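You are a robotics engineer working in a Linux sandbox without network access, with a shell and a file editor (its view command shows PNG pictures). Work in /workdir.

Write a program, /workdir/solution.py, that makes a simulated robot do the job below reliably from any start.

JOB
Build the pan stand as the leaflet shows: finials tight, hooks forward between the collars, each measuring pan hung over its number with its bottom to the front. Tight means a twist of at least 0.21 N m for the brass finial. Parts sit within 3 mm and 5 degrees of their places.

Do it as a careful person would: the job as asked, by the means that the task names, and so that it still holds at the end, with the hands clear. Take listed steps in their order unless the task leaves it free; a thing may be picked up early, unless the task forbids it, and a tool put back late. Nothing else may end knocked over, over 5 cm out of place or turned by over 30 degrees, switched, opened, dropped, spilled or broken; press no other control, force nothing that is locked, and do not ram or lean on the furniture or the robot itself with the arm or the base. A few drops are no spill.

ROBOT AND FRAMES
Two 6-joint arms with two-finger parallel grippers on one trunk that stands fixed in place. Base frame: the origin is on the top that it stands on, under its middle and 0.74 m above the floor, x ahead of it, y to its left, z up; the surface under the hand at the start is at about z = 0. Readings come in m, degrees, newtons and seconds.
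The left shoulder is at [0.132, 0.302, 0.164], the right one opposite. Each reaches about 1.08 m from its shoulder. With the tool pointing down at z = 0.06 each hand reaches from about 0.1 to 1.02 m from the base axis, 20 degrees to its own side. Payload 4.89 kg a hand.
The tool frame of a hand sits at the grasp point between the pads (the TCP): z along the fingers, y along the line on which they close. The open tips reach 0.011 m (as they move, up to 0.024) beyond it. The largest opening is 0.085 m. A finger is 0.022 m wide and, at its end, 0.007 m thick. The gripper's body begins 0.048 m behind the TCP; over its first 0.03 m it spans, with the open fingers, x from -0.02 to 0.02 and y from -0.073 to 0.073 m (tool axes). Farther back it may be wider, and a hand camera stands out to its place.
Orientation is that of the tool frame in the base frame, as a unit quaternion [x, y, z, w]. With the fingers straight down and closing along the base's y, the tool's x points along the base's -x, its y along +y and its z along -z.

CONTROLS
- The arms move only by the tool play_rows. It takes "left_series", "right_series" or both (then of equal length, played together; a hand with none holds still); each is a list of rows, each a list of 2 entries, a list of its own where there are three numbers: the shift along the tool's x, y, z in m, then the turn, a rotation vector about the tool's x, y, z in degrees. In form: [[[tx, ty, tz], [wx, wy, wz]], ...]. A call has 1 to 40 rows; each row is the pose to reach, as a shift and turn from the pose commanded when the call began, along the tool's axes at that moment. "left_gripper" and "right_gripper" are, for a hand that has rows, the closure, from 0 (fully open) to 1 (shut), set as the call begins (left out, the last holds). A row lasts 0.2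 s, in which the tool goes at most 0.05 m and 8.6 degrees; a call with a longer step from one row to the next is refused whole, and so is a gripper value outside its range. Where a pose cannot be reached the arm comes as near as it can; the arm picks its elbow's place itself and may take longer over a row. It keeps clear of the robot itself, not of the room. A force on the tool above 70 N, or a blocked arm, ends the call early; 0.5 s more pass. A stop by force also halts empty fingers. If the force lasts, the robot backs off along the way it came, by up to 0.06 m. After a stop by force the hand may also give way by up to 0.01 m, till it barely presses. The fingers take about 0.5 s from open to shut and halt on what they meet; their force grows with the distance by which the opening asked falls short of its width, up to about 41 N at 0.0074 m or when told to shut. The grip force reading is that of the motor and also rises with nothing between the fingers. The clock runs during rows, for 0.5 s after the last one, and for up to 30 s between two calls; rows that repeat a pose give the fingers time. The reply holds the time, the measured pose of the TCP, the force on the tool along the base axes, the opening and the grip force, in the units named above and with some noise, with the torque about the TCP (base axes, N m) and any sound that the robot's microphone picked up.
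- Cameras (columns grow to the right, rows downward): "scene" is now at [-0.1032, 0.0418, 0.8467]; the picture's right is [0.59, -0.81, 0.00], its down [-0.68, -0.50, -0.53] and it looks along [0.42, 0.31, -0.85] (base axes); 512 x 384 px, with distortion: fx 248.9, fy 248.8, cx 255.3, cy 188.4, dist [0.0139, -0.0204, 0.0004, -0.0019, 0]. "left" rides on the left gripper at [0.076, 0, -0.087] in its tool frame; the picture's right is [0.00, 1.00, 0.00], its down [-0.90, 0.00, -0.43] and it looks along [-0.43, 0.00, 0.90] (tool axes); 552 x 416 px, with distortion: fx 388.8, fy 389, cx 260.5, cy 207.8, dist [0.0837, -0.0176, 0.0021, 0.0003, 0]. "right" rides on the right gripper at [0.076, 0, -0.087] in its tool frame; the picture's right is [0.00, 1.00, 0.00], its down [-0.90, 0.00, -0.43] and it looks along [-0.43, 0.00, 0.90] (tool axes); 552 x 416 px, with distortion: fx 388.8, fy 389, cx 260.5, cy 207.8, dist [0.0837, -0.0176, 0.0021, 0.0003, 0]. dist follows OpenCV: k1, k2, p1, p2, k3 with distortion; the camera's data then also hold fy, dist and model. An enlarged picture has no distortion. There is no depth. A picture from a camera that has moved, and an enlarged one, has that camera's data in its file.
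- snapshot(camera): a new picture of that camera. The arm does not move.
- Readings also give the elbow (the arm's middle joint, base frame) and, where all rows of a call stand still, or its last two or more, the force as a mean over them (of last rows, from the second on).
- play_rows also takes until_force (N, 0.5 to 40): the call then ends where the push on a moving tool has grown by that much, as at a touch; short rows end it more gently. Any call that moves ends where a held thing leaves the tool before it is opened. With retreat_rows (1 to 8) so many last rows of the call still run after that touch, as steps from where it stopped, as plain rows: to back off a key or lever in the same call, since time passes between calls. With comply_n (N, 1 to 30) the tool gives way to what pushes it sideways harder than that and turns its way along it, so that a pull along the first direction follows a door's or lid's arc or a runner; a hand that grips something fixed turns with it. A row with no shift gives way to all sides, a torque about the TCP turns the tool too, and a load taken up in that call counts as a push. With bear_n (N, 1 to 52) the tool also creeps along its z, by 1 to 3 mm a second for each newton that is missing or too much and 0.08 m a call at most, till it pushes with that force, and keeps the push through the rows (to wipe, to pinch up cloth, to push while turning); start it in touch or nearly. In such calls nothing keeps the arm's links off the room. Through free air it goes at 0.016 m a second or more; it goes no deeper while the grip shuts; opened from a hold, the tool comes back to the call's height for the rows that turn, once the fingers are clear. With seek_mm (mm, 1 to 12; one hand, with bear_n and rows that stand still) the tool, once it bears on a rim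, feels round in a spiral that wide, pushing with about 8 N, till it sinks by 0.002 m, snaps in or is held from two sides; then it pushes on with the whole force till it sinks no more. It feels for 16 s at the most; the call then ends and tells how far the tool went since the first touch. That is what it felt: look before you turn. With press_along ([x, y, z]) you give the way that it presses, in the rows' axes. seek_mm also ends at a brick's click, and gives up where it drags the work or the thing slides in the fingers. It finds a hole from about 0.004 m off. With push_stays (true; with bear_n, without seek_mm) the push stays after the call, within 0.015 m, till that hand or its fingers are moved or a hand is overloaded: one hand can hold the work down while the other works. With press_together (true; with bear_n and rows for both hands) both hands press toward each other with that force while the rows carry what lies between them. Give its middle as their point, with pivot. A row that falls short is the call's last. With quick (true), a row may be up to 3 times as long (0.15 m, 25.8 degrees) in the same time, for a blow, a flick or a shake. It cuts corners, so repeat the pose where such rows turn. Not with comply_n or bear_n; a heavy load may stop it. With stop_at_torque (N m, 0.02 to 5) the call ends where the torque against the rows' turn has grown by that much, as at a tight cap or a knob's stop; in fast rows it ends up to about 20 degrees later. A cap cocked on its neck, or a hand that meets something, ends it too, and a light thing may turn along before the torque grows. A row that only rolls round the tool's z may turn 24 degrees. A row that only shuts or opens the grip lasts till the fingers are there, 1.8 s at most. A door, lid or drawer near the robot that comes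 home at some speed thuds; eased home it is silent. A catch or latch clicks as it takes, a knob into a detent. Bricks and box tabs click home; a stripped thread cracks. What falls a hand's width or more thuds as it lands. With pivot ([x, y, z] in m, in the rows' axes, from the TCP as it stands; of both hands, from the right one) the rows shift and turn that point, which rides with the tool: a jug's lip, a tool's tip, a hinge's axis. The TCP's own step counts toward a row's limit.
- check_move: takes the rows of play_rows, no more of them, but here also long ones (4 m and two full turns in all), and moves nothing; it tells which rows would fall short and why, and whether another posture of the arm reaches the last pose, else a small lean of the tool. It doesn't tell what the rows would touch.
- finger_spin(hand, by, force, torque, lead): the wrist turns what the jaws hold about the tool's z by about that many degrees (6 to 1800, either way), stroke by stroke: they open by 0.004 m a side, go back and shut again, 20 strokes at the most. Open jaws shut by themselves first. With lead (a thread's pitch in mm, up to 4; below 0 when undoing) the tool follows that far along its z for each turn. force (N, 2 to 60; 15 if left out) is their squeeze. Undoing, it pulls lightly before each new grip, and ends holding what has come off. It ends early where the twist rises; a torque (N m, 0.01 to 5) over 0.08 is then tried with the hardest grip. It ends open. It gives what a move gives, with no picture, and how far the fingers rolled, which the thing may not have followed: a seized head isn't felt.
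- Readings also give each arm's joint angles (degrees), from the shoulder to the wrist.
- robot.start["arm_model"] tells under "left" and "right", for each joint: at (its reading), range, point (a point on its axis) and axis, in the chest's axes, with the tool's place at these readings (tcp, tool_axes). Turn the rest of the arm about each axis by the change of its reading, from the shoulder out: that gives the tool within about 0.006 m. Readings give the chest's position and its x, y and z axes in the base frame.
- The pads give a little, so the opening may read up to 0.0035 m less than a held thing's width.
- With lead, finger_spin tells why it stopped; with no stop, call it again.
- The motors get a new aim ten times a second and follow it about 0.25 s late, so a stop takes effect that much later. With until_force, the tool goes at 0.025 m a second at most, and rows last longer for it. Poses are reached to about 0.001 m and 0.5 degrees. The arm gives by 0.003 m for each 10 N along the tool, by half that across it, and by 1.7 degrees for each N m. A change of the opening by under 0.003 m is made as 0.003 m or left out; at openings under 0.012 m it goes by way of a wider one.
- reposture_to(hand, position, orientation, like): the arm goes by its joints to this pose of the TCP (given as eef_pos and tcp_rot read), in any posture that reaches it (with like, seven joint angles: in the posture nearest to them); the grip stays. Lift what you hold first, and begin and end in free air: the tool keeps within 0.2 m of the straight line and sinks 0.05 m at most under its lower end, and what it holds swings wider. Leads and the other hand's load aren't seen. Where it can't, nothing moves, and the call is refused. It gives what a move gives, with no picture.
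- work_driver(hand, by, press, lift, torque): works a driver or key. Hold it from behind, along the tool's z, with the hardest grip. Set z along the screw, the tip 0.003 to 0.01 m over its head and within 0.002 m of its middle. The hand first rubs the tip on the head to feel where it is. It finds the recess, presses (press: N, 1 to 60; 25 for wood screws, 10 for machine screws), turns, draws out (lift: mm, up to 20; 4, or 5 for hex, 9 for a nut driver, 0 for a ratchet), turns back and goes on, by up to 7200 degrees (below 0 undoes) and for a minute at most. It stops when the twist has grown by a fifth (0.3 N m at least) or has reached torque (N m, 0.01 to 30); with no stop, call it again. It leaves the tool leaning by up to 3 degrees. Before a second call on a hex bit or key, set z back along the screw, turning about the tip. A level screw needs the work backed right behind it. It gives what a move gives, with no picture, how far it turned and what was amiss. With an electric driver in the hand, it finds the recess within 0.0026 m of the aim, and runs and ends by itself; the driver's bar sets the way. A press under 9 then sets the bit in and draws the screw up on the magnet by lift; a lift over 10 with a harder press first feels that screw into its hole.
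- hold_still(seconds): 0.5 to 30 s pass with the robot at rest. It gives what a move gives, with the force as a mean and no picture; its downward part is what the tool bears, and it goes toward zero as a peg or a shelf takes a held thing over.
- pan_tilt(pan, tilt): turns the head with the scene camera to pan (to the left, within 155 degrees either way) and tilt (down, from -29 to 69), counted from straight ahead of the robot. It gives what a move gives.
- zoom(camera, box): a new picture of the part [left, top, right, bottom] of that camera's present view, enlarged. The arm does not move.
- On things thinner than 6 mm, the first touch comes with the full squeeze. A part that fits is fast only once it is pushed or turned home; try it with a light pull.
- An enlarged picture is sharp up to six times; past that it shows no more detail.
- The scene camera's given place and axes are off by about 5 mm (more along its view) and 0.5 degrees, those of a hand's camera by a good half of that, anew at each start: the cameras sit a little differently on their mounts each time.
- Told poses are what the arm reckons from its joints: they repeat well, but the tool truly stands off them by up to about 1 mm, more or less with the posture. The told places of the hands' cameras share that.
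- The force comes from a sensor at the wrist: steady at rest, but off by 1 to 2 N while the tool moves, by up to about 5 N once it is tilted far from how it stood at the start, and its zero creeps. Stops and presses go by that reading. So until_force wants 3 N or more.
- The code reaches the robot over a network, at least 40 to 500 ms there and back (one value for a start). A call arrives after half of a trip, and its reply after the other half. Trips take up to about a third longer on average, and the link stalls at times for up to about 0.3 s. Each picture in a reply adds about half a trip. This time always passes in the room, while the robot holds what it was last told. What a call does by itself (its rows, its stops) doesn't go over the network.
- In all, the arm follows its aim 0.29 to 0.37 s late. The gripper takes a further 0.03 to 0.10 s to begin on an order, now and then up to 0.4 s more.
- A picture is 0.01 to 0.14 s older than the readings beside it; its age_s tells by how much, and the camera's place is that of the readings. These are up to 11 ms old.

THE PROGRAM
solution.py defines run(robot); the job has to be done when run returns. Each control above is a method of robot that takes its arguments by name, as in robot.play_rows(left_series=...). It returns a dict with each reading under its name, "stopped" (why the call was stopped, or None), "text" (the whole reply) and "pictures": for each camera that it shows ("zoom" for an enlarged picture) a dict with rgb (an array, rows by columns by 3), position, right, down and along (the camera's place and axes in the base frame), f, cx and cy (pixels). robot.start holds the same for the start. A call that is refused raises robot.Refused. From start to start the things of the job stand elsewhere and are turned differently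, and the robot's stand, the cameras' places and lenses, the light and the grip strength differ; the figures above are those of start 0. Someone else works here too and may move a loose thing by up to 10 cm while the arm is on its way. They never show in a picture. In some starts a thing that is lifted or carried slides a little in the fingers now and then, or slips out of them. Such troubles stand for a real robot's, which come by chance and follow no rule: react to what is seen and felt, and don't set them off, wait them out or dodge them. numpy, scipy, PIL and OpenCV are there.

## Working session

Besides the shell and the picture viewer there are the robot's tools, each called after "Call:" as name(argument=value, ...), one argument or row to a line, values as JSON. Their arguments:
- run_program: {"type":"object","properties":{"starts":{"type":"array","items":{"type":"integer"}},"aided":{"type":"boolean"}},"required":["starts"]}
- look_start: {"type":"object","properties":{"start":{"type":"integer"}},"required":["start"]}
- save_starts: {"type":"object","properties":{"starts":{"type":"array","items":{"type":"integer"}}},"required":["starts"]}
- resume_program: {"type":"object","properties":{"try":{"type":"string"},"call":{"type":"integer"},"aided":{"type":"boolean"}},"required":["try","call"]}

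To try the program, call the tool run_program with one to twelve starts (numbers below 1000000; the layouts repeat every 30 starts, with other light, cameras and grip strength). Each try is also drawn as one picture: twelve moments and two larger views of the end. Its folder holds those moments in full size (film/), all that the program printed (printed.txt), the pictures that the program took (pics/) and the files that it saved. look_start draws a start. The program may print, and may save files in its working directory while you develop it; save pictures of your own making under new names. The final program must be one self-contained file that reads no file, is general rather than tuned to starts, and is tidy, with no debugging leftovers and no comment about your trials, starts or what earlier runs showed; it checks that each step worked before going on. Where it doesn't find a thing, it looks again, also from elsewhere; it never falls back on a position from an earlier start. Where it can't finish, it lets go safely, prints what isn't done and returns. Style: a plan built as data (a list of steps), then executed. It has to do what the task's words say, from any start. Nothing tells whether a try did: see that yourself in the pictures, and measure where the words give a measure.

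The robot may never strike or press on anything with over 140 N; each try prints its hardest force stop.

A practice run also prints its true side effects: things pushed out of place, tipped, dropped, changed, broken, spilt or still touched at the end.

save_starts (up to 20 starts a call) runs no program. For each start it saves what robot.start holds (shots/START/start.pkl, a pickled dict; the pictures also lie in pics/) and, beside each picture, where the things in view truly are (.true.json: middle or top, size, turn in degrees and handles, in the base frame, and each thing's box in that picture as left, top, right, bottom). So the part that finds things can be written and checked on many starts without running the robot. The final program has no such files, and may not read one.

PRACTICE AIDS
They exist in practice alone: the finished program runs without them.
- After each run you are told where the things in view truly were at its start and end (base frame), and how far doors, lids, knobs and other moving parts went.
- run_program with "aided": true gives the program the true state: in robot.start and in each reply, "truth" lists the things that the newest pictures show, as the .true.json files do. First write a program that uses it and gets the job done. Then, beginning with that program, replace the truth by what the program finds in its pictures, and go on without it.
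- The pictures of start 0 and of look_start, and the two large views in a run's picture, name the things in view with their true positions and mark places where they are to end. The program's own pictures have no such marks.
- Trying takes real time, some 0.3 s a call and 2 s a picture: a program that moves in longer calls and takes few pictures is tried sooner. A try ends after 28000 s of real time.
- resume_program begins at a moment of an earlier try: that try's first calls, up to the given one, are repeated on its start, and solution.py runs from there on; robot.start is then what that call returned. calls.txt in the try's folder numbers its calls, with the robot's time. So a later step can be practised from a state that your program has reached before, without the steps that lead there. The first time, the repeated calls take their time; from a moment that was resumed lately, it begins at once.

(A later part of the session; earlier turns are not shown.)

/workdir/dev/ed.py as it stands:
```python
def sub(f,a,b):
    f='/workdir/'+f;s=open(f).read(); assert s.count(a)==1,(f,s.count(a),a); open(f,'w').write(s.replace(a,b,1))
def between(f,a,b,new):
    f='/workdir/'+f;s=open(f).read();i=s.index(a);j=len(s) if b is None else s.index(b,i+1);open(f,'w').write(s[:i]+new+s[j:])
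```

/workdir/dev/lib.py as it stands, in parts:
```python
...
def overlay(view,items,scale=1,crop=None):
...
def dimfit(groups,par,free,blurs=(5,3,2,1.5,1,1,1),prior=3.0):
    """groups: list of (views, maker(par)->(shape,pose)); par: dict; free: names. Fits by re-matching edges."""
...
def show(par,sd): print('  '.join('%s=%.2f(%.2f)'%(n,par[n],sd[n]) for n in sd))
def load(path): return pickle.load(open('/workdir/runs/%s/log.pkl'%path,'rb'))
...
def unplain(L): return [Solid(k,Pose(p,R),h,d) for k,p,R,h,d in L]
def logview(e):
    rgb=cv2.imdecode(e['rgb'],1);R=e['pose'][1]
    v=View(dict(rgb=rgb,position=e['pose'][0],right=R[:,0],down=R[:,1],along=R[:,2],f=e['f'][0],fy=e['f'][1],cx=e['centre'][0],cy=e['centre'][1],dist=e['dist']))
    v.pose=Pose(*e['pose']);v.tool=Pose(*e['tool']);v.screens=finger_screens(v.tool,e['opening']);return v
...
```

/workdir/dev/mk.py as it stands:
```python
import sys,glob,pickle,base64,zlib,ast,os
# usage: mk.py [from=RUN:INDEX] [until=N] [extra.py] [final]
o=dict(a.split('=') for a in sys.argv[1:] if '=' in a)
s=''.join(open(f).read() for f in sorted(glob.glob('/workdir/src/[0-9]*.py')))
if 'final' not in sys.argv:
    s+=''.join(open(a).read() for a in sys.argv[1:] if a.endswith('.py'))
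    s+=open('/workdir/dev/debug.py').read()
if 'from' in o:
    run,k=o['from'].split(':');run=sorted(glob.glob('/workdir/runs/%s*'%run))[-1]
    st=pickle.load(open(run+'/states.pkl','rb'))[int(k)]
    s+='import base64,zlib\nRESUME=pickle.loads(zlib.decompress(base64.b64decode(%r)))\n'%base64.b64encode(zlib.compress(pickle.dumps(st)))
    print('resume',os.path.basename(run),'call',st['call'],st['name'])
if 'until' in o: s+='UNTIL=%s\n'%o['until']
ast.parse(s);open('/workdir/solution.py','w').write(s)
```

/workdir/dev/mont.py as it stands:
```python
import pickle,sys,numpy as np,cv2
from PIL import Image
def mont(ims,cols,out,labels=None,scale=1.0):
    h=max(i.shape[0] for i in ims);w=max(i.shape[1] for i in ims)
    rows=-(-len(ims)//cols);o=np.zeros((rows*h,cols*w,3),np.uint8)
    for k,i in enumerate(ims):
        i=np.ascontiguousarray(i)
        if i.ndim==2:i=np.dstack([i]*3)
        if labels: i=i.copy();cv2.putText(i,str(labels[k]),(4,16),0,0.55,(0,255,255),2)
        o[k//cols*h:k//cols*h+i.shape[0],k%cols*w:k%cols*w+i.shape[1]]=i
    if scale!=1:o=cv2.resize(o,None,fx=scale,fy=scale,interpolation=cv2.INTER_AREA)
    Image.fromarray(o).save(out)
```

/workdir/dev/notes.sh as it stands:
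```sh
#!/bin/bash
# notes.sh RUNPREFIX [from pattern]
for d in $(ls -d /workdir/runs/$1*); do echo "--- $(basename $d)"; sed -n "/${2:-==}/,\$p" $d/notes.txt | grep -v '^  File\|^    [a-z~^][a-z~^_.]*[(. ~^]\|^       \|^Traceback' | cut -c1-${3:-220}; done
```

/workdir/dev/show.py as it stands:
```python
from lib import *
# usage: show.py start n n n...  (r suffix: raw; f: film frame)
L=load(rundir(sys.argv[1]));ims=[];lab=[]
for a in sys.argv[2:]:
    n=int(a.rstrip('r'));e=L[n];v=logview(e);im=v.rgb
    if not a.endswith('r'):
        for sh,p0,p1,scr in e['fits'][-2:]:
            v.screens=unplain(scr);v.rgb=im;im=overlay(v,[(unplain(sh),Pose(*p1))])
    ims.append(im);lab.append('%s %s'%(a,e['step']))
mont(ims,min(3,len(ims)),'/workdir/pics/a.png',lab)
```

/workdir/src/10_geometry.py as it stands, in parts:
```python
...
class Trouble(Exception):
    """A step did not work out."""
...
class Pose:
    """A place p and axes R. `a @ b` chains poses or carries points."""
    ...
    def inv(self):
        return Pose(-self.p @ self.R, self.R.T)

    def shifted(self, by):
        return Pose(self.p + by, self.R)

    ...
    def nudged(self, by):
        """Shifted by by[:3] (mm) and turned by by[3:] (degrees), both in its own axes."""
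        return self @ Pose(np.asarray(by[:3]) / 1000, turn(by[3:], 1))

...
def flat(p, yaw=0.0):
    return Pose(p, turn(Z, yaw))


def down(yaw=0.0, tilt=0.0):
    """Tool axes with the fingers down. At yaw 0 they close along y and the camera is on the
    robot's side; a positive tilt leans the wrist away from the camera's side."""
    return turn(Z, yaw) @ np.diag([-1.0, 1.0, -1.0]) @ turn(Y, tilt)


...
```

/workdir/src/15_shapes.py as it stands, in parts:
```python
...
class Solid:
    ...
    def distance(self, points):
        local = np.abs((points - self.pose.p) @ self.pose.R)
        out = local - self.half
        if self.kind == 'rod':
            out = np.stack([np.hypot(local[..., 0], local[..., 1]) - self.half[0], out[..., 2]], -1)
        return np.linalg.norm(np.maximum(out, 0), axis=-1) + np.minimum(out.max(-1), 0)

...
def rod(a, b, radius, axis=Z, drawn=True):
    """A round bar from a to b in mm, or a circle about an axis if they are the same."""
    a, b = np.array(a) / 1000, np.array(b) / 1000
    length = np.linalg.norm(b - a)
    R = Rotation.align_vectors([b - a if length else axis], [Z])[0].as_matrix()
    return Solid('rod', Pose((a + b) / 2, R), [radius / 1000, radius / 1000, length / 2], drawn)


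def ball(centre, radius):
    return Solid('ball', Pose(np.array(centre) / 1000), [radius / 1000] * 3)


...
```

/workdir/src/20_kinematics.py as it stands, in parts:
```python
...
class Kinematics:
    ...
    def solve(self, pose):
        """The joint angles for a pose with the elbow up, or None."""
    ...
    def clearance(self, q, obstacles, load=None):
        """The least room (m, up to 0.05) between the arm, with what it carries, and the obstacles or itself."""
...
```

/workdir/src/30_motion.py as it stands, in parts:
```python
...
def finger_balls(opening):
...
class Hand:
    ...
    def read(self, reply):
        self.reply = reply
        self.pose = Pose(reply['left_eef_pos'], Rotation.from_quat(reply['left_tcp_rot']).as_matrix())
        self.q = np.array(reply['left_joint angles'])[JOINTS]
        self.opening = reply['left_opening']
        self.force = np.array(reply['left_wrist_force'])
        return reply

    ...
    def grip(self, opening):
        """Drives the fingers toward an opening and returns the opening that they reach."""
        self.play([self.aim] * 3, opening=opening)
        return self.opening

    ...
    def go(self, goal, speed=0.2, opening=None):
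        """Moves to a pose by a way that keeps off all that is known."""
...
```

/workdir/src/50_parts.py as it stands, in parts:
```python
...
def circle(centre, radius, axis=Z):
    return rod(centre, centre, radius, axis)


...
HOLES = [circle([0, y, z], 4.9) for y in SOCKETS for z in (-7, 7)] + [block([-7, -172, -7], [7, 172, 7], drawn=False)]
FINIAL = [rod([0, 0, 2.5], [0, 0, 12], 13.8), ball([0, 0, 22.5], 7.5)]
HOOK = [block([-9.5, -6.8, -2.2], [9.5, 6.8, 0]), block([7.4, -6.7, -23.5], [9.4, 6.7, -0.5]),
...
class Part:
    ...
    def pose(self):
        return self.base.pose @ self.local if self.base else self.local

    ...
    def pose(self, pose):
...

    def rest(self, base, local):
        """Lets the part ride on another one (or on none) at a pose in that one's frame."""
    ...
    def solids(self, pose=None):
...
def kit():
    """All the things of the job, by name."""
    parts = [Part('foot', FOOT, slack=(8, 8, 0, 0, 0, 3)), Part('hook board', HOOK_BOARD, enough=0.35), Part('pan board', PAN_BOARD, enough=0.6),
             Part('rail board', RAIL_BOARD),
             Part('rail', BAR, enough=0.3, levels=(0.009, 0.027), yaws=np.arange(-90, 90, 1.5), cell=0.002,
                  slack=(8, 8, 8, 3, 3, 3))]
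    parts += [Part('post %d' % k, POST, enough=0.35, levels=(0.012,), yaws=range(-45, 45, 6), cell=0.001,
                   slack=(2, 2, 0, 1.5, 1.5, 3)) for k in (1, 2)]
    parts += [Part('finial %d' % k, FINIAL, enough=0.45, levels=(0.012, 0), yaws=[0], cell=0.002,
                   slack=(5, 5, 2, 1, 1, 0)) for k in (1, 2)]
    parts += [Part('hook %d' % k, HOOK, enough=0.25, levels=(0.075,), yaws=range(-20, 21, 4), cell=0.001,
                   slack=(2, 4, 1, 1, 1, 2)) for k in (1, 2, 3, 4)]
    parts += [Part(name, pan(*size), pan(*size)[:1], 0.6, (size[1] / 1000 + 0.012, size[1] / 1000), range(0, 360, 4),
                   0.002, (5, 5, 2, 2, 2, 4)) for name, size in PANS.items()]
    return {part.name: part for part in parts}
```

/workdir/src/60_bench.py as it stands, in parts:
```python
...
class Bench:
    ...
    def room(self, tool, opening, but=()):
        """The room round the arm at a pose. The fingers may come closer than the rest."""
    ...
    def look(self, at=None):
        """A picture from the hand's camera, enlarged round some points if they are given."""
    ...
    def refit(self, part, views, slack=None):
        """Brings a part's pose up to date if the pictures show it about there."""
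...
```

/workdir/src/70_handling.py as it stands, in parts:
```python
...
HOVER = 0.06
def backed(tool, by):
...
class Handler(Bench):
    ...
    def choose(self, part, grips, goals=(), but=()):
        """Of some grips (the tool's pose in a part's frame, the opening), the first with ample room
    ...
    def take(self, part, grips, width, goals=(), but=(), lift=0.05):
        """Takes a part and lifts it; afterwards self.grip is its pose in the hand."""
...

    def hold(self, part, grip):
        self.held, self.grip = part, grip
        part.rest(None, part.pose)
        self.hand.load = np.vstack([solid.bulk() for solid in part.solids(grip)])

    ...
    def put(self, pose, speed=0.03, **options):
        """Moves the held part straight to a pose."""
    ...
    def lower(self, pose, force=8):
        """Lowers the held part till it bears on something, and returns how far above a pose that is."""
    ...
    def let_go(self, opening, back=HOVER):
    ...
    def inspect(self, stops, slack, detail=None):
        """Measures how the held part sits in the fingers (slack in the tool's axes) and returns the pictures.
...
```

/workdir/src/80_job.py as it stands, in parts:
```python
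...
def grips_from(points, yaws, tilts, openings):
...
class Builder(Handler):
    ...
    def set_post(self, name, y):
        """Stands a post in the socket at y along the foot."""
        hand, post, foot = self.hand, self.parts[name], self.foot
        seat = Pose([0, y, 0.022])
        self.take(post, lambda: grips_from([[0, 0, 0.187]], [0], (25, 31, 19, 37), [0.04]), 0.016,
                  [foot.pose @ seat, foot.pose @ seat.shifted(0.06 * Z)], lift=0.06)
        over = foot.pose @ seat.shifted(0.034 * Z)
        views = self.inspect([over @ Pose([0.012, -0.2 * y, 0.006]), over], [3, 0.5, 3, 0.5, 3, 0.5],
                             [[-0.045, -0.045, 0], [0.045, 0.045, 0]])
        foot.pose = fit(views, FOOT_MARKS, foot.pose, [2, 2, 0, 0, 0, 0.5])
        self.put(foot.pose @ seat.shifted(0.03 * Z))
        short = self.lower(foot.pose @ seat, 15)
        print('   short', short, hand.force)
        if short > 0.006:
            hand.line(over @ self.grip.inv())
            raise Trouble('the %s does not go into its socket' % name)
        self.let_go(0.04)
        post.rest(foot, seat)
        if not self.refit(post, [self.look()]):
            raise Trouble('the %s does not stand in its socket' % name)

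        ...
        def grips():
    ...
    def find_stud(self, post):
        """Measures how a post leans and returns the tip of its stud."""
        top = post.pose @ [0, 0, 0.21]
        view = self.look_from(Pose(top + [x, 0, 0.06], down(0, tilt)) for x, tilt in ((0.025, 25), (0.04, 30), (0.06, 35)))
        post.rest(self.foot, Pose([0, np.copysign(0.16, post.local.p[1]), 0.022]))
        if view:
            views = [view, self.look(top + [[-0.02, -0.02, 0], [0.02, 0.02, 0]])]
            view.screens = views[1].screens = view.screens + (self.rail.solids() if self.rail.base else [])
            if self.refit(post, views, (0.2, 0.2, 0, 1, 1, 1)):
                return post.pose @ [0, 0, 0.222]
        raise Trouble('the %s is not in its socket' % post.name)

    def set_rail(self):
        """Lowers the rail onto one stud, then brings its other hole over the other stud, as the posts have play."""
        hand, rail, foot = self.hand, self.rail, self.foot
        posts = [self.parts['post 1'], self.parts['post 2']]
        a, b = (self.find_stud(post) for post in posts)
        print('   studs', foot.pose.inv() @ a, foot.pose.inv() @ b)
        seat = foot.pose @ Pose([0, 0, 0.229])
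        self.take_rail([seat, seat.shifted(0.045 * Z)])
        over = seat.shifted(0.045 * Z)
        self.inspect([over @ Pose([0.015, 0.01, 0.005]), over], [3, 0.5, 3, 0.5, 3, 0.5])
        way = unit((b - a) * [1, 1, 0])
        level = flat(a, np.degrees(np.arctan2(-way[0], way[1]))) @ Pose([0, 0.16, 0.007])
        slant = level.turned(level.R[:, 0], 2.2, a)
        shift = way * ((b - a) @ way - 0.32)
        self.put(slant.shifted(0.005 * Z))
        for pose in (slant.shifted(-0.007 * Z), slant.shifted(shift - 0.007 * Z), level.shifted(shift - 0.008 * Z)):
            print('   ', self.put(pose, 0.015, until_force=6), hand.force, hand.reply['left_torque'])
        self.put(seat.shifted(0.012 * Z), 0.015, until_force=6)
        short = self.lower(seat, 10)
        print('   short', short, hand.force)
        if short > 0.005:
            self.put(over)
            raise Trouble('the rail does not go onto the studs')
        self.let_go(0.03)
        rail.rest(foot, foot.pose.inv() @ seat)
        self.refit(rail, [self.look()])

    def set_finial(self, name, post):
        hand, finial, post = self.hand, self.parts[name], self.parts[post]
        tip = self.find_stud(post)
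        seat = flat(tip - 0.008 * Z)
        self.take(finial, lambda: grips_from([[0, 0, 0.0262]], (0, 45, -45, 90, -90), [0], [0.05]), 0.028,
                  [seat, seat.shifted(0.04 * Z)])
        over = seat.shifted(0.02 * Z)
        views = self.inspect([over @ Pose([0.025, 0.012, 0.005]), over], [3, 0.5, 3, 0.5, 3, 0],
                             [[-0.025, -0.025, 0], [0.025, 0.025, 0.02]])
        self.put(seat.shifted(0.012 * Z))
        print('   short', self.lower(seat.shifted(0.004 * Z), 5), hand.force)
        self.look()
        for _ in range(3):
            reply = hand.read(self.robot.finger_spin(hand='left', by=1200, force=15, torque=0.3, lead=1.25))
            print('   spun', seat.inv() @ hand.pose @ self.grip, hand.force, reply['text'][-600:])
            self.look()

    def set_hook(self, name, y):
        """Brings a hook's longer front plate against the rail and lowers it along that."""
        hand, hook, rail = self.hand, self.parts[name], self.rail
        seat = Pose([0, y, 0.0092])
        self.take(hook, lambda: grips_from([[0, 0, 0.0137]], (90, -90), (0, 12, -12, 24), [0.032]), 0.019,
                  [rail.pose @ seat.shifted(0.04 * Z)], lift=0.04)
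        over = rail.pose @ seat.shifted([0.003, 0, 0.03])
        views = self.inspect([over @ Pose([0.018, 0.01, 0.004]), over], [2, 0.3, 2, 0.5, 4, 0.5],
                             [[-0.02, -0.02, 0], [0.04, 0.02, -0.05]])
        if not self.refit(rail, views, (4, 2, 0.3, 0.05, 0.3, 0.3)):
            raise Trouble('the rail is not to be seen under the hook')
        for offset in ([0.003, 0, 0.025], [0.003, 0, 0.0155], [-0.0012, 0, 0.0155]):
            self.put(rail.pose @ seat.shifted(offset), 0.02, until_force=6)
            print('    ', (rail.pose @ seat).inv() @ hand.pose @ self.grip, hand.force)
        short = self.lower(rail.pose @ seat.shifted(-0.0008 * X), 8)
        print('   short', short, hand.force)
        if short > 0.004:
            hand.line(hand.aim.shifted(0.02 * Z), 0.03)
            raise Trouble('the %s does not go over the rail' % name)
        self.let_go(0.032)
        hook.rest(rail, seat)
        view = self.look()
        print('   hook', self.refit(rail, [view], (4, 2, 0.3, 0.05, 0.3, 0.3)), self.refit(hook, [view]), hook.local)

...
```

View /workdir/pics/a.png

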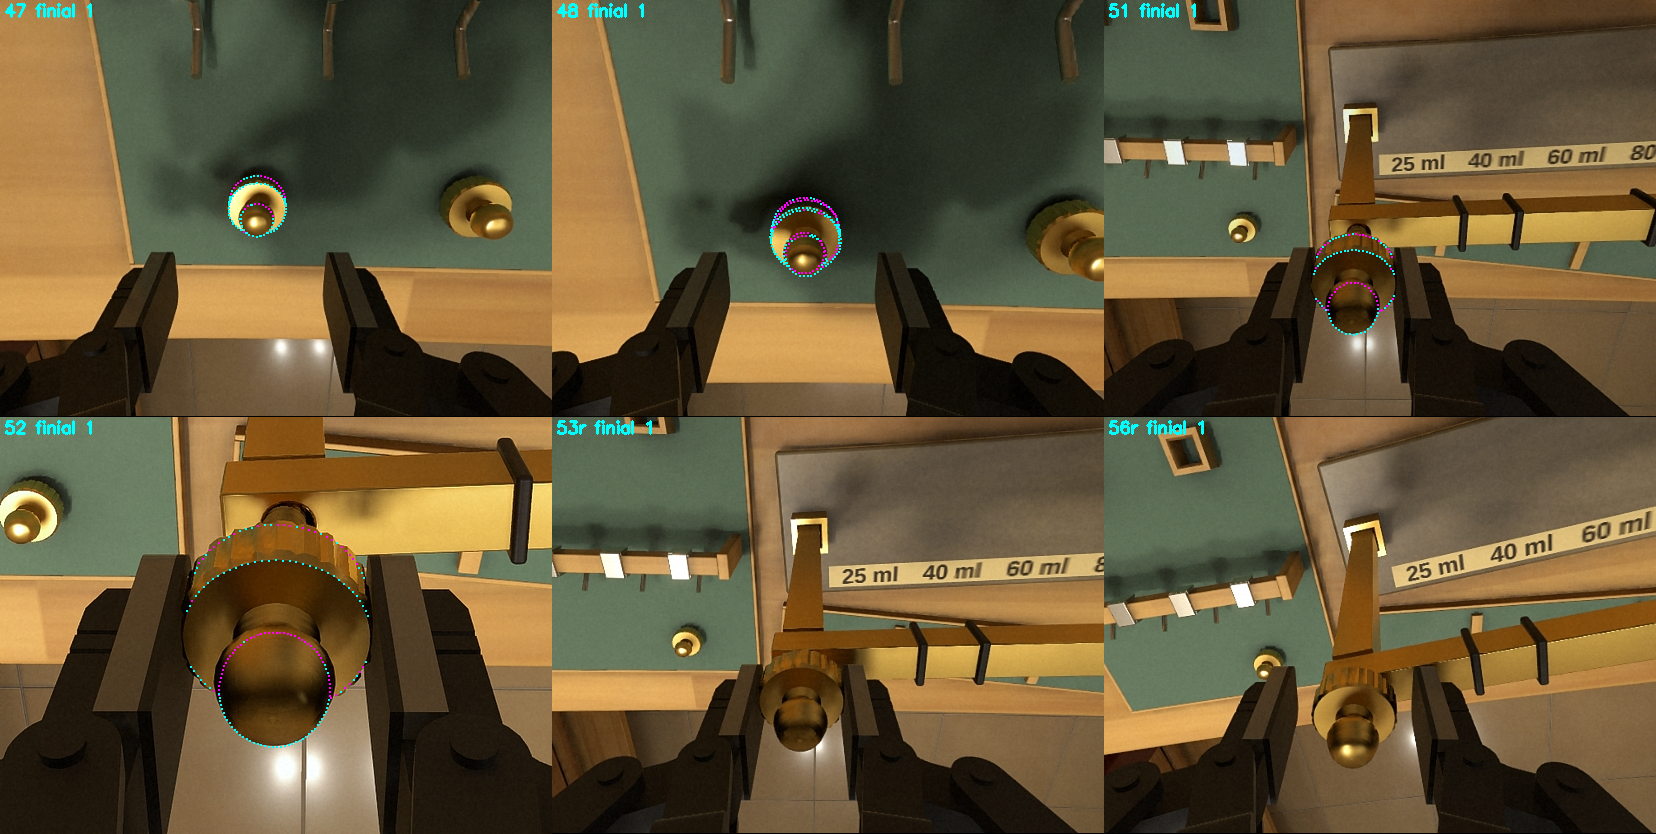

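```bash
cd /workdir/dev; cat > v30.py <<'E'
from lib import *
L=load('023_start19')
v=logview(L[52]);im=cv2.resize(v.rgb[90:350,150:400],None,fx=3,fy=3,interpolation=cv2.INTER_CUBIC)
v2=logview(L[48]);im2=cv2.resize(v2.rgb[170:300,190:315],None,fx=6,fy=6,interpolation=cv2.INTER_CUBIC)
mont([np.clip(im*1.5,0,255).astype(np.uint8),im2],2,'/workdir/pics/a.png')
groups=[];par=dict(r=13.8,top=12,bz=22.5,br=7.5)
def shape(p): return [circle([0,0,p['top']],p['r']),rod([0,0,2],[0,0,p['top']-0.2],p['r']-.2,drawn=False),ball([0,0,p['bz']],p['br'])]
for k,run in enumerate(('023_start19','023_start2')):
    L=load(run);P=Pose(*L[47]['parts']['finial 1'])
    P2=Pose(*L[47]['parts']['finial 2'])
    for j,Q in enumerate((P,P2)):
        par['x%d%d'%(k,j)]=par['y%d%d'%(k,j)]=0
        vs=[logview(L[n]) for n in (16,17,23,24,47,48,49,51,53,54,55,56) if j or n<49]
        groups.append((vs,lambda p,Q=Q,k=k,j=j:(shape(p),Pose([Q.p[0]+p['x%d%d'%(k,j)]/1000,Q.p[1]+p['y%d%d'%(k,j)]/1000,0.012]))))
show(*dimfit(groups,par,list(par)))
E
python3 v30.py
```

```text
r=13.07(0.03)  top=14.81(0.12)  bz=24.00(0.14)  br=7.68(0.04)  x00=-0.38(0.11)  y00=1.57(0.07)  x01=-0.27(0.08)  y01=0.17(0.08)  x10=-0.31(0.09)  y10=-0.06(0.05)  x11=-0.37(0.07)  y11=-0.96(0.08)
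```

View /workdir/pics/a.png

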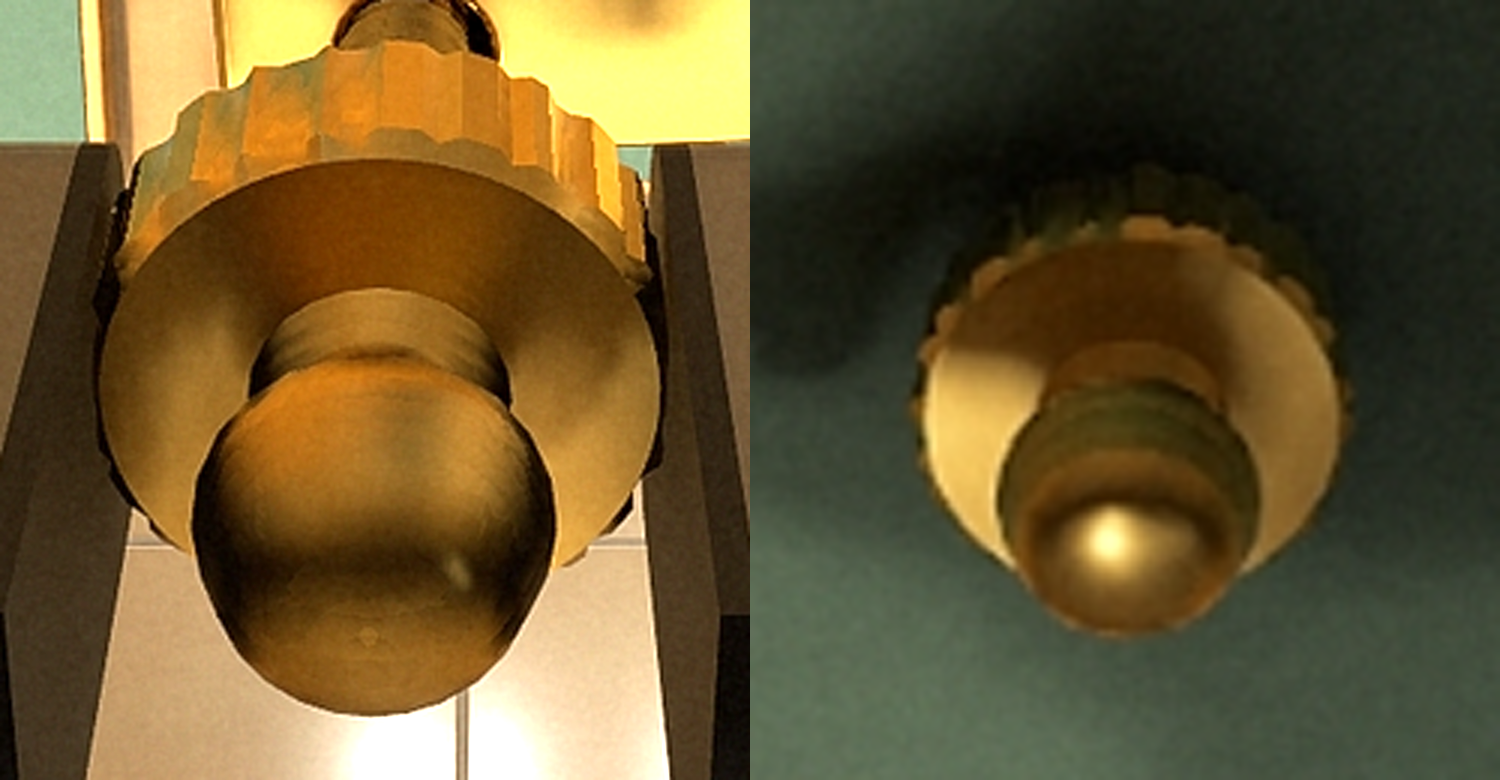

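```bash
cd /workdir/dev; cat > v30.py <<'E'
from lib import *
groups=[];par=dict(r=13,top=14.5,bz=23.5,br=7.6,nr=6.2,nz=14.5)
def shape(p): return [circle([0,0,p['top']],p['r']),circle([0,0,p['nz']],p['nr']),rod([0,0,0],[0,0,12],13.8,drawn=False),rod([0,0,14],[0,0,19],5.6,drawn=False),ball([0,0,p['bz']],p['br'])]
for k,run in enumerate(('023_start19','023_start2')):
    L=load(run);P=Pose(*L[47]['parts']['finial 1'])
    P2=Pose(*L[47]['parts']['finial 2'])
    for j,Q in enumerate((P,P2)):
        par['x%d%d'%(k,j)]=par['y%d%d'%(k,j)]=0
        vs=[logview(L[n]) for n in (16,17,23,24,47,48,49,51,53,54,55,56) if j or n<49]
        groups.append((vs,lambda p,Q=Q,k=k,j=j:(shape(p),Pose([Q.p[0]+p['x%d%d'%(k,j)]/1000,Q.p[1]+p['y%d%d'%(k,j)]/1000,0.012]))))
    v=logview(L[52]);G=v.tool@Pose(*L[52]['grip'])
    for c in 'xyz': par['h%s%d'%(c,k)]=0
    groups.append(([v],lambda p,G=G,k=k:(shape(p),G.nudged([p['hx%d'%k],p['hy%d'%k],p['hz%d'%k],0,0,0]))))
par,sd=dimfit(groups,par,list(par));show(par,sd)
mont([overlay(groups[2][0][0],[groups[2][1](par)],2,(500,500)),overlay(groups[0][0][5],[groups[0][1](par)],5,(500,500))],2,'/workdir/pics/a.png')
E
python3 v30.py
```

```text
r=13.05(0.03)  top=14.79(0.11)  bz=24.02(0.11)  br=7.76(0.02)  nr=6.12(0.03)  nz=14.72(0.13)  x00=-0.30(0.11)  y00=1.63(0.06)  x01=-0.28(0.07)  y01=0.17(0.08)  hx0=-3.11(0.18)  hy0=0.10(0.02)  hz0=2.18(0.24)  x10=-0.31(0.09)  y10=-0.06(0.05)  x11=-0.38(0.06)  y11=-0.97(0.07)  hx1=-2.90(0.17)  hy1=0.10(0.02)  hz1=2.12(0.23)
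```

View /workdir/pics/a.png

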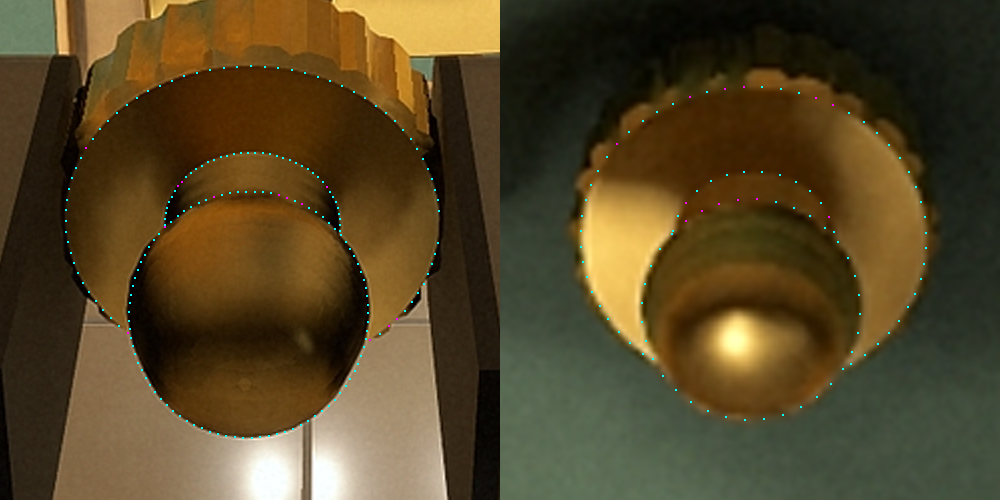

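```bash
cd /workdir/dev; python3 - <<'E'
from ed import *
sub('src/50_parts.py',"FINIAL = [rod([0, 0, 2.5], [0, 0, 12], 13.8), ball([0, 0, 22.5], 7.5)]",
"""FINIAL = [rod([0, 0, 0], [0, 0, 12], 13.8, drawn=False), circle([0, 0, 14.8], 13.05), ball([0, 0, 24], 7.75),
          rod([0, 0, 14], [0, 0, 19], 5.6, drawn=False)]""")
sub('src/50_parts.py',"slack=(5, 5, 2, 1, 1, 0))","slack=(5, 5, 0, 0, 0, 0))")
between('src/80_job.py',"    def set_finial","    def set_hook",'''    def set_finial(self, name, post):
        """Screws a finial down on a stud."""
        hand, finial, post = self.hand, self.parts[name], self.parts[post]
        seat = flat(self.find_stud(post) - 0.008 * Z)
        self.take(finial, lambda: grips_from([[0, 0, 0.0262]], (0, 45, -45, 90, -90), [0], [0.05]), 0.028,
                  [seat, seat.shifted(0.04 * Z)])
        over = seat.shifted(0.02 * Z)
        self.inspect([over @ Pose([0.025, 0.012, 0.005]), over], [2, 0.3, 1, 0, 0.5, 0], [[-0.025, -0.025, 0], [0.025, 0.025, 0.02]])
        self.put(seat.shifted(0.012 * Z))
        print('   short', self.lower(seat.shifted(0.006 * Z), 5), hand.force)
        top = hand.pose.p[2]
        for _ in range(5):
            reply = hand.read(self.robot.finger_spin(hand='left', by=1200, force=15, torque=0.3, lead=1.25))
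            print('   spun', top - hand.pose.p[2], seat.inv() @ hand.pose @ self.grip, hand.force)
            if reply['stopped']:
                break
        hand.aim = hand.pose
        self.let_go(0.045, 0.04)
        finial.rest(post, Pose([0, 0, 0.214]))
        self.refit(finial, [self.look()], (1, 1, 4, 0, 0, 0))

''')
sub('src/80_job.py',"seat = Pose([0, y, 0.022])","seat = Pose([0, y, FLOOR])")
sub('src/80_job.py',"post.local.p[1]), 0.022]))","post.local.p[1]), FLOOR]))")
sub('src/80_job.py',"seat = foot.pose @ Pose([0, 0, 0.229])","seat = foot.pose @ Pose([0, 0, FLOOR + 0.207])")
sub('src/50_parts.py',"SEATS = ","FLOOR = 0.0213\nSEATS = ")
sub('src/80_job.py',"        self.refit(rail, [self.look()])\n","        self.refit(rail, [self.look()], (3, 2, 1, 0.1, 1, 0.5))\n")
E
cd ..; python3 dev/mk.py from=023_start19:10 until=13
```

```text
resume 023_start19 call 124 finial 1
```

Call:
resume_program(
  try="023_start19",
  call=124,
)

```text
start 19: the program ran to its end; ended at 440 s after 37 calls; force stops 0; side effects: none; picture: runs/024_start19/film.png
truly, at the start (base frame, m): limestone foot middle [0.289, 0.414, 0.024], turned 82.0 degrees; square brass post middle [0.285, 0.035, 0.123], turned 90.0 degrees; square brass post middle [0.285, 0.135, 0.123], turned 90.0 degrees; collared brass rail middle [0.497, 0.412, 0.025], turned 84.0 degrees; saddle hook middle [0.399, 0.013, 0.049], turned 90.0 degrees; saddle hook middle [0.399, 0.061, 0.049], turned 90.0 degrees; saddle hook middle [0.399, 0.109, 0.049], turned 90.0 degrees; saddle hook middle [0.399, 0.157, 0.049], turned 90.0 degrees; small measuring pan middle [0.457, 0.809, 0.026], turned -85.0 degrees; large measuring pan middle [0.465, 0.709, 0.029], turned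 -85.0 degrees; brass finial middle [0.48, 0.035, 0.027], turned 90.0 degrees; brass finial middle [0.48, 0.135, 0.027], turned 90.0 degrees; hook board middle [0.385, 0.085, 0.037], turned 90.0 degrees; rail board middle [0.497, 0.412, 0.009], turned 84.0 degrees; pan board middle [0.38, 0.752, 0.006], turned 95.0 degrees
truly, at the end (base frame, m): limestone foot middle [0.361, 0.414, 0.024], turned 93.0 degrees; square brass post middle [0.351, 0.573, 0.132], turned 93.0 degrees; square brass post middle [0.369, 0.254, 0.132], turned 92.0 degrees; collared brass rail middle [0.358, 0.414, 0.228], turned 94.0 degrees; saddle hook middle [0.399, 0.013, 0.049], turned 90.0 degrees; saddle hook middle [0.399, 0.061, 0.049], turned 90.0 degrees; saddle hook middle [0.4, 0.109, 0.049], turned 90.0 degrees; saddle hook middle [0.4, 0.157, 0.049], turned 90.0 degrees; tiny measuring pan middle [0.308, 0.696, 0.024], turned -85.0 degrees; small measuring pan middle [0.457, 0.809, 0.026], turned -85.0 degrees; medium measuring pan middle [0.299, 0.796, 0.028], turned -85.0 degrees; large measuring pan middle [0.465, 0.709, 0.029], turned -85.0 degrees; brass finial middle [0.369, 0.254, 0.25], turned 62.0 degrees; brass finial middle [0.48, 0.135, 0.027], turned 90.0 degrees; pan board middle [0.38, 0.752, 0.006], turned 95.0 degrees; rail board middle [0.497, 0.412, 0.009], turned 84.0 degrees
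finial 2 | Not done: finial 2, hook 1, hook 2, hook 3, hook 4, 25 ml pan, 40 ml pan, 60 ml pan, 80 ml pan
END clock 439 real 143 calls 161 pics 15
```

```bash
cd /workdir; dev/notes.sh 024 '==' 200; cd dev; python3 show.py 19 8 9 10 
```

```text
--- 024_start19
== 10 finial 1 #124 t=0
   refit post 1 [0, 1] 0.77  [ 0.1 -0.   0. ] mm [0.04 0.33 0.01] deg
   refit finial 1 [2] 0.83  [0.2 1.4 0. ] mm [0. 0. 0.] deg
   refit finial 1 [3] 0.75  [0.2 0.  0. ] mm [0. 0. 0.] deg
   refit finial 1 [2, 3] 0.78  [-0.1 -0.  -0. ] mm [0. 0. 0.] deg
   inspect 7 [0.72] [-1.3 -0.3  0.5] mm [ 0.   -0.05 -0.  ] deg
   #145 play_rows | stopped in row 5 (left hand): touch
   short 0.0008839703172189572 [-0.4  0.   0.8]
   #146 finger_spin | fingers rolled: 1060.0 strokes: 7
   spun 0.004200000000000037 [1.4 1.9 2.7] mm [-160.3     0.01    0.36] deg [-0.8  0.2  0.5]
   #147 finger_spin | fingers rolled: 900.0 strokes: 6
   spun 0.007500000000000007 [-0.5  0.7 -0.6] mm [-160.3    -0.47    0.39] deg [-0.8  0.9  0.2]
   #148 finger_spin | fingers rolled: 228.0 strokes: 4 stopped: the twist at the wrist rose to the torque asked for
   spun 0.008400000000000019 [-2.  -0.6 -1.5] mm [14.48  0.12 -0.44] deg [-0.4  0.5  1. ]
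   refit finial 1 [8] 0.81  [-0.4  0.1 -1.2] mm [0. 0. 0.] deg
== 11 finial 2 #151 t=430
   refit post 2 [9, 10] 0.70  [ 0.1 -0.   0. ] mm [ 0.51 -1.08  0.04] deg
finial 2: no room to take the finial 2
== 11 finial 2 #155 t=436
   refit post 2 [11, 12] 0.70  [-0. -0.  0.] mm [-0.1  -1.07  0.07] deg
finial 2: no room to take the finial 2
== 11 finial 2 #158 t=438
   refit post 2 [13, 14] 0.41  [-0.  0.  0.] mm [ 0.64 -0.9  -0.49] deg
finial 2: no room to take the finial 2
Not done: finial 2, hook 1, hook 2, hook 3, hook 4, 25 ml pan, 40 ml pan, 60 ml pan, 80 ml pan
```

View /workdir/pics/a.png

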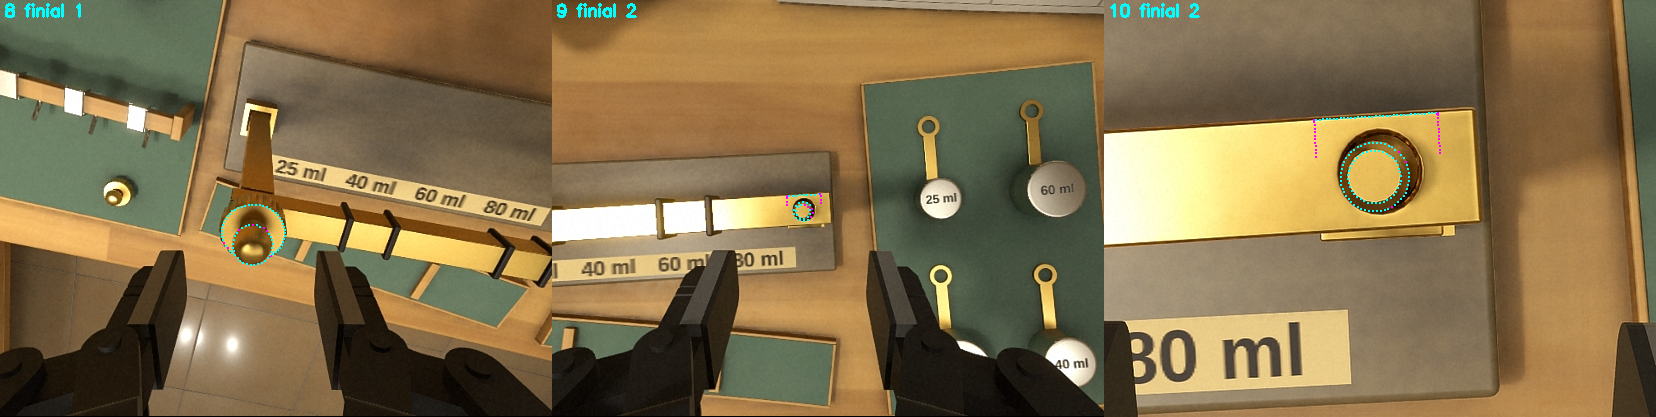

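```bash
cd /workdir/dev; cat >> lib.py <<'E'
class Fake:
    Refused=RuntimeError
def restore(run,index):
    """A Builder with the knowledge that a run had at a step."""
    run=sorted(glob.glob('/workdir/runs/%s*'%run))[-1];S=pickle.load(open(run+'/states.pkl','rb'))[index]
    r=Fake();r.start={**S['start'],**S['reply'],'pictures':{'left':S['lens']}};b=Builder(r)
    for k,v in S['poses'].items(): setattr(b,k,Pose(*v))
    for k,v in S['other'].items(): setattr(b,k,v)
    for k,v in S['parts'].items(): b.parts[k].pose=v and Pose(*v)
    for k,v in S['bases'].items():
        if v: b.parts[k].rest(b.parts[v],b.parts[v].pose.inv()@b.parts[k].pose)
    b.fixtures=unplain(S['fixtures']);b.hand.aim=Pose(*S['aim']);return b
def blame(b,tool,opening,but=()):
    q=b.hand.kin.solve(tool)
    if q is None: return 'unreachable'
    out={'self':b.hand.kin.clearance(q,[])[0]}
    for k,s in enumerate(b.fixtures): out['fix%d'%k]=b.hand.kin.clearance(q,[s])[0]
    f=finger_balls(opening)
    for n,p in b.parts.items():
        if p.pose is not None and p not in but:
            out[n]=b.hand.kin.clearance(q,p.solids())[0]
            out['f '+n]=0.008+4*min((s.distance(tool@f[:,:3])-f[:,3]).min() for s in p.solids())
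    return ', '.join('%s %.0f'%(k,v*1000) for k,v in sorted(out.items(),key=lambda kv:kv[1])[:2] if v<0.03)
E
cat > v31.py <<'E'
from lib import *
b=restore('024_start19',11);f=b.parts['finial 2'];seat=flat(b.parts['post 2'].pose@[0,0,0.214])
for g,o in grips_from([[0,0,0.0262]],(0,45,-45,90,-90),[0,20],[0.05]):
    print(g,'|',blame(b,f.pose@g,o,[f]),'|',blame(b,backed(f.pose@g,HOVER),o),'|',blame(b,seat@g,o,[f]),'|',blame(b,seat.shifted(0.04*Z)@g,o,[f]))
E
python3 v31.py
```

```text
[ 0.   0.  26.2] mm [180.   0. 180.] deg | finial 1 -9, rail 7 |  |  | 
[ 0.   0.  26.2] mm [-135.    0. -180.] deg | finial 1 -9, rail 7 |  |  | 
[ 0.   0.  26.2] mm [135.   0. 180.] deg | finial 1 -9, rail 7 |  |  | 
[ 0.   0.  26.2] mm [-90.   0. 180.] deg | finial 1 -9, rail 7 |  |  | 
[ 0.   0.  26.2] mm [  90.    0. -180.] deg | finial 1 -9, rail 7 |  |  | 
[ 0.   0.  26.2] mm [180. -20. 180.] deg | f hook board 21 |  |  | 
[ 0.   0.  26.2] mm [-135.  -20. -180.] deg | finial 1 11, f hook board 22 |  |  | 
[ 0.   0.  26.2] mm [135. -20. 180.] deg | f hook board 21 |  |  | 
[ 0.   0.  26.2] mm [-90. -20. 180.] deg | finial 1 -38, post 1 -25 | finial 1 4, post 1 29 |  | 
[ 0.   0.  26.2] mm [  90.  -20. -180.] deg | hook 3 19, f hook board 22 |  |  | 
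```

```bash
cd /workdir/dev; python3 - <<'E'
from ed import *
sub('src/70_handling.py',"    def hold(self, part, grip):",'''    def shift(self, part, grips, width, places):
        """Sets a part down at the first of some places that one of the grips allows."""
        for place in places:
            if self.choose(part, grips(), [place]):
                self.take(part, grips, width, [place])
                self.hand.go(place.shifted(0.02 * Z) @ self.grip.inv())
                self.lower(place, 4)
                self.let_go(width + 0.016)
                part.pose = place
                return
        raise Trouble('there is no place to set the %s down' % part.name)

    def hold(self, part, grip):''')
sub('src/80_job.py',"""        self.take(finial, lambda: grips_from([[0, 0, 0.0262]], (0, 45, -45, 90, -90), [0], [0.05]), 0.028,
                  [seat, seat.shifted(0.04 * Z)])
""","""        straight = grips_from([[0, 0, 0.0262]], (0, 45, -45, 90, -90), [0], [0.05])
        if not self.choose(finial, straight):
            slanted = [(Pose([0, 0, 0.009], down(yaw, tilt)) @ Pose(-0.0195 * Z), 0.05) for tilt in (15, 25) for yaw in (0, 45, -45, 90)]
            places = [flat(self.parts['hook board'].pose @ [0.09, y, 0.012]) for y in (-0.02, -0.05, -0.08)]
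            self.shift(finial, lambda: slanted, 0.028, [p for p in places if self.room(p @ straight[0][0], 0.05) > 0.016])
        self.take(finial, lambda: straight, 0.028, [seat, seat.shifted(0.04 * Z)])
""")
E
cd ..; python3 dev/mk.py from=024_start19:11 until=13
```

```text
resume 024_start19 call 151 finial 2
```

Call:
resume_program(
  try="024_start19",
  call=151,
)

```text
start 19: the program ran to its end; ended at 708 s after 83 calls; force stops 0; side effects: ps hook3 is still touched; picture: runs/025_start19/film.png
truly, at the start (base frame, m): limestone foot middle [0.289, 0.414, 0.024], turned 82.0 degrees; square brass post middle [0.285, 0.035, 0.123], turned 90.0 degrees; square brass post middle [0.285, 0.135, 0.123], turned 90.0 degrees; collared brass rail middle [0.497, 0.412, 0.025], turned 84.0 degrees; saddle hook middle [0.399, 0.013, 0.049], turned 90.0 degrees; saddle hook middle [0.399, 0.061, 0.049], turned 90.0 degrees; saddle hook middle [0.399, 0.109, 0.049], turned 90.0 degrees; saddle hook middle [0.399, 0.157, 0.049], turned 90.0 degrees; small measuring pan middle [0.457, 0.809, 0.026], turned -85.0 degrees; large measuring pan middle [0.465, 0.709, 0.029], turned -85.0 degrees; brass finial middle [0.48, 0.035, 0.027], turned 90.0 degrees; brass finial middle [0.48, 0.135, 0.027], turned 90.0 degrees; hook board middle [0.385, 0.085, 0.037], turned 90.0 degrees; rail board middle [0.497, 0.412, 0.009], turned 84.0 degrees; pan board middle [0.38, 0.752, 0.006], turned 95.0 degrees
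truly, at the end (base frame, m): limestone foot middle [0.361, 0.414, 0.024], turned 93.0 degrees; square brass post middle [0.352, 0.574, 0.132], turned 91.0 degrees; square brass post middle [0.369, 0.254, 0.132], turned 91.0 degrees; collared brass rail middle [0.36, 0.414, 0.228], turned 93.0 degrees; saddle hook middle [0.399, 0.013, 0.049], turned 90.0 degrees; saddle hook middle [0.4, 0.061, 0.049], turned 90.0 degrees; saddle hook middle [0.4, 0.109, 0.049], turned 90.0 degrees; saddle hook middle [0.379, 0.304, 0.245], turned 94.0 degrees; tiny measuring pan middle [0.308, 0.696, 0.024], turned -85.0 degrees; large measuring pan middle [0.465, 0.709, 0.029], turned -85.0 degrees; brass finial middle [0.368, 0.254, 0.25], turned 61.0 degrees; rail board middle [0.497, 0.412, 0.009], turned 84.0 degrees; hook board middle [0.385, 0.086, 0.037], turned 90.0 degrees
hook 1 | Not done: hook 1, hook 2, hook 3, hook 4, 25 ml pan, 40 ml pan, 60 ml pan, 80 ml pan
END clock 708 real 212 calls 234 pics 25
```

```bash
cd /workdir; dev/notes.sh 025 '==' 200
```

```text
--- 025_start19
== 11 finial 2 #151 t=0
   refit post 2 [0, 1] 0.69  [ 0.1 -0.   0. ] mm [ 0.56 -1.06  0.03] deg
   refit finial 2 [2] 0.93  [0.2 0.6 0. ] mm [0. 0. 0.] deg
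   refit finial 2 [3] 0.82  [0.3 0.1 0. ] mm [0. 0. 0.] deg
   refit finial 2 [2, 3] 0.85  [-0.1 -0.1  0. ] mm [0. 0. 0.] deg
   #165 play_rows | stopped in row 10 (left hand): touch
   refit finial 2 [4] 0.84  [1. 0. 0.] mm [0. 0. 0.] deg
   refit finial 2 [5] 0.77  [-0.1  0.1  0. ] mm [0. 0. 0.] deg
   refit finial 2 [4, 5] 0.80  [ 0.  -0.1  0. ] mm [0. 0. 0.] deg
   inspect 9 [0.72] [-0.  -0.1  0.3] mm [-0.   -0.09  0.  ] deg
   #184 play_rows | stopped in row 5 (left hand): touch
   short 0.001101388402875686 [-0.2  0.8  1.4]
   #185 finger_spin | fingers rolled: 1000.0 strokes: 7
   spun 0.0050000000000000044 [1.1 0.7 2.1] mm [-99.4    0.39   0.85] deg [-0.2  0.5  0.7]
   #186 finger_spin | fingers rolled: 900.0 strokes: 6
   spun 0.008000000000000007 [ 1.2 -0.6 -0.9] mm [-99.49   0.44   0.44] deg [-0.5  0.3  0.7]
   #187 finger_spin | fingers rolled: 279.0 strokes: 4 stopped: the twist at the wrist rose to the torque asked for
   spun 0.009099999999999997 [ 3.3 -0.  -2. ] mm [18.08 -1.2  -0.29] deg [-0.8  0.4  0.5]
   refit finial 2 [10] 0.79  [ 3.2 -0.   0.6] mm [0. 0. 0.] deg
== 12 hook 1 #190 t=649
   refit hook 4 [11] 0.61  [ 0.3  1.  -0.3] mm [ 0.3  -0.34  0.03] deg
   refit hook 4 [12] 0.54  [ 0.3  0.7 -0.4] mm [ 0.05 -0.34 -0.33] deg
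   refit hook 4 [11, 12] 0.56  [-0.3  0.4 -0.7] mm [-0.08 -0.06 -0.39] deg
   inspect 16 [0.44] [ 0.2  1.2 -1.9] mm [-0.44 -0.46 -0.4 ] deg
   refit rail [13, 14, 15, 16] 0.52  [-0.7  0.1 -0.5] mm [0.24 0.02 0.03] deg
     [ 2.8 -0.1 25.2] mm [-0.09 -0.05 -0.01] deg [-0.8  0.3  0.2]
     [ 2.5  0.2 15.9] mm [-0.09 -0.05 -0.01] deg [-0.6  0.1  0.3]
     [-1.1 -0.1 16.2] mm [-0.01 -0.46 -0.1 ] deg [ 3.5 -0.1  0.3]
   #210 play_rows | stopped in row 6 (left hand): touch
   short 0.011089329148988109 [ 3.3 -0.2  0.4]
hook 1: the hook 4 does not go over the rail
== 12 hook 1 #211 t=683
   inspect 20 [0.43] [ 0.   0.2 -0.3] mm [-0.14  0.04 -0.01] deg
   refit rail [17, 18, 19, 20] 0.54  [-0.7  0.5 -0.6] mm [0.1  0.28 0.03] deg
     [ 3.4 -0.6 25.3] mm [0.24 0.19 0.12] deg [-0.4  0.5  0.2]
     [ 3.1 -0.3 16.3] mm [0.24 0.19 0.12] deg [-0.7  0.2  0.4]
     [-0.2 -0.6 16.2] mm [ 0.32 -0.14  0.12] deg [2.6 0.6 0.2]
   #222 play_rows | stopped in row 6 (left hand): touch
   short 0.01134636936044428 [1.4 0.4 1.2]
hook 1: the hook 4 does not go over the rail
== 12 hook 1 #223 t=696
   inspect 24 [0.41] [ 0.   0.1 -0.2] mm [-0.04  0.02 -0.03] deg
   refit rail [21, 22, 23, 24] 0.51  [-0.1 -0.  -0.3] mm [-0.05  0.28  0.03] deg
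     [ 2.9 -0.9 24.9] mm [ 0.25 -0.07  0.06] deg [-0.5  0.   0.1]
     [ 3.3 -0.9 15.4] mm [ 0.25 -0.07  0.06] deg [-0.5  0.4  0.3]
     [ 0.1 -0.6 15.7] mm [0.34 0.   0.31] deg [2.9 0.7 0.1]
   #233 play_rows | stopped in row 5 (left hand): touch
   short 0.011442842303084122 [1.6 0.  1.3]
hook 1: the hook 4 does not go over the rail
Not done: hook 1, hook 2, hook 3, hook 4, 25 ml pan, 40 ml pan, 60 ml pan, 80 ml pan
```

```bash
cd /workdir/dev; python3 show.py 19 11 12 15 16 16r 24r
```

```text
(no output)
```

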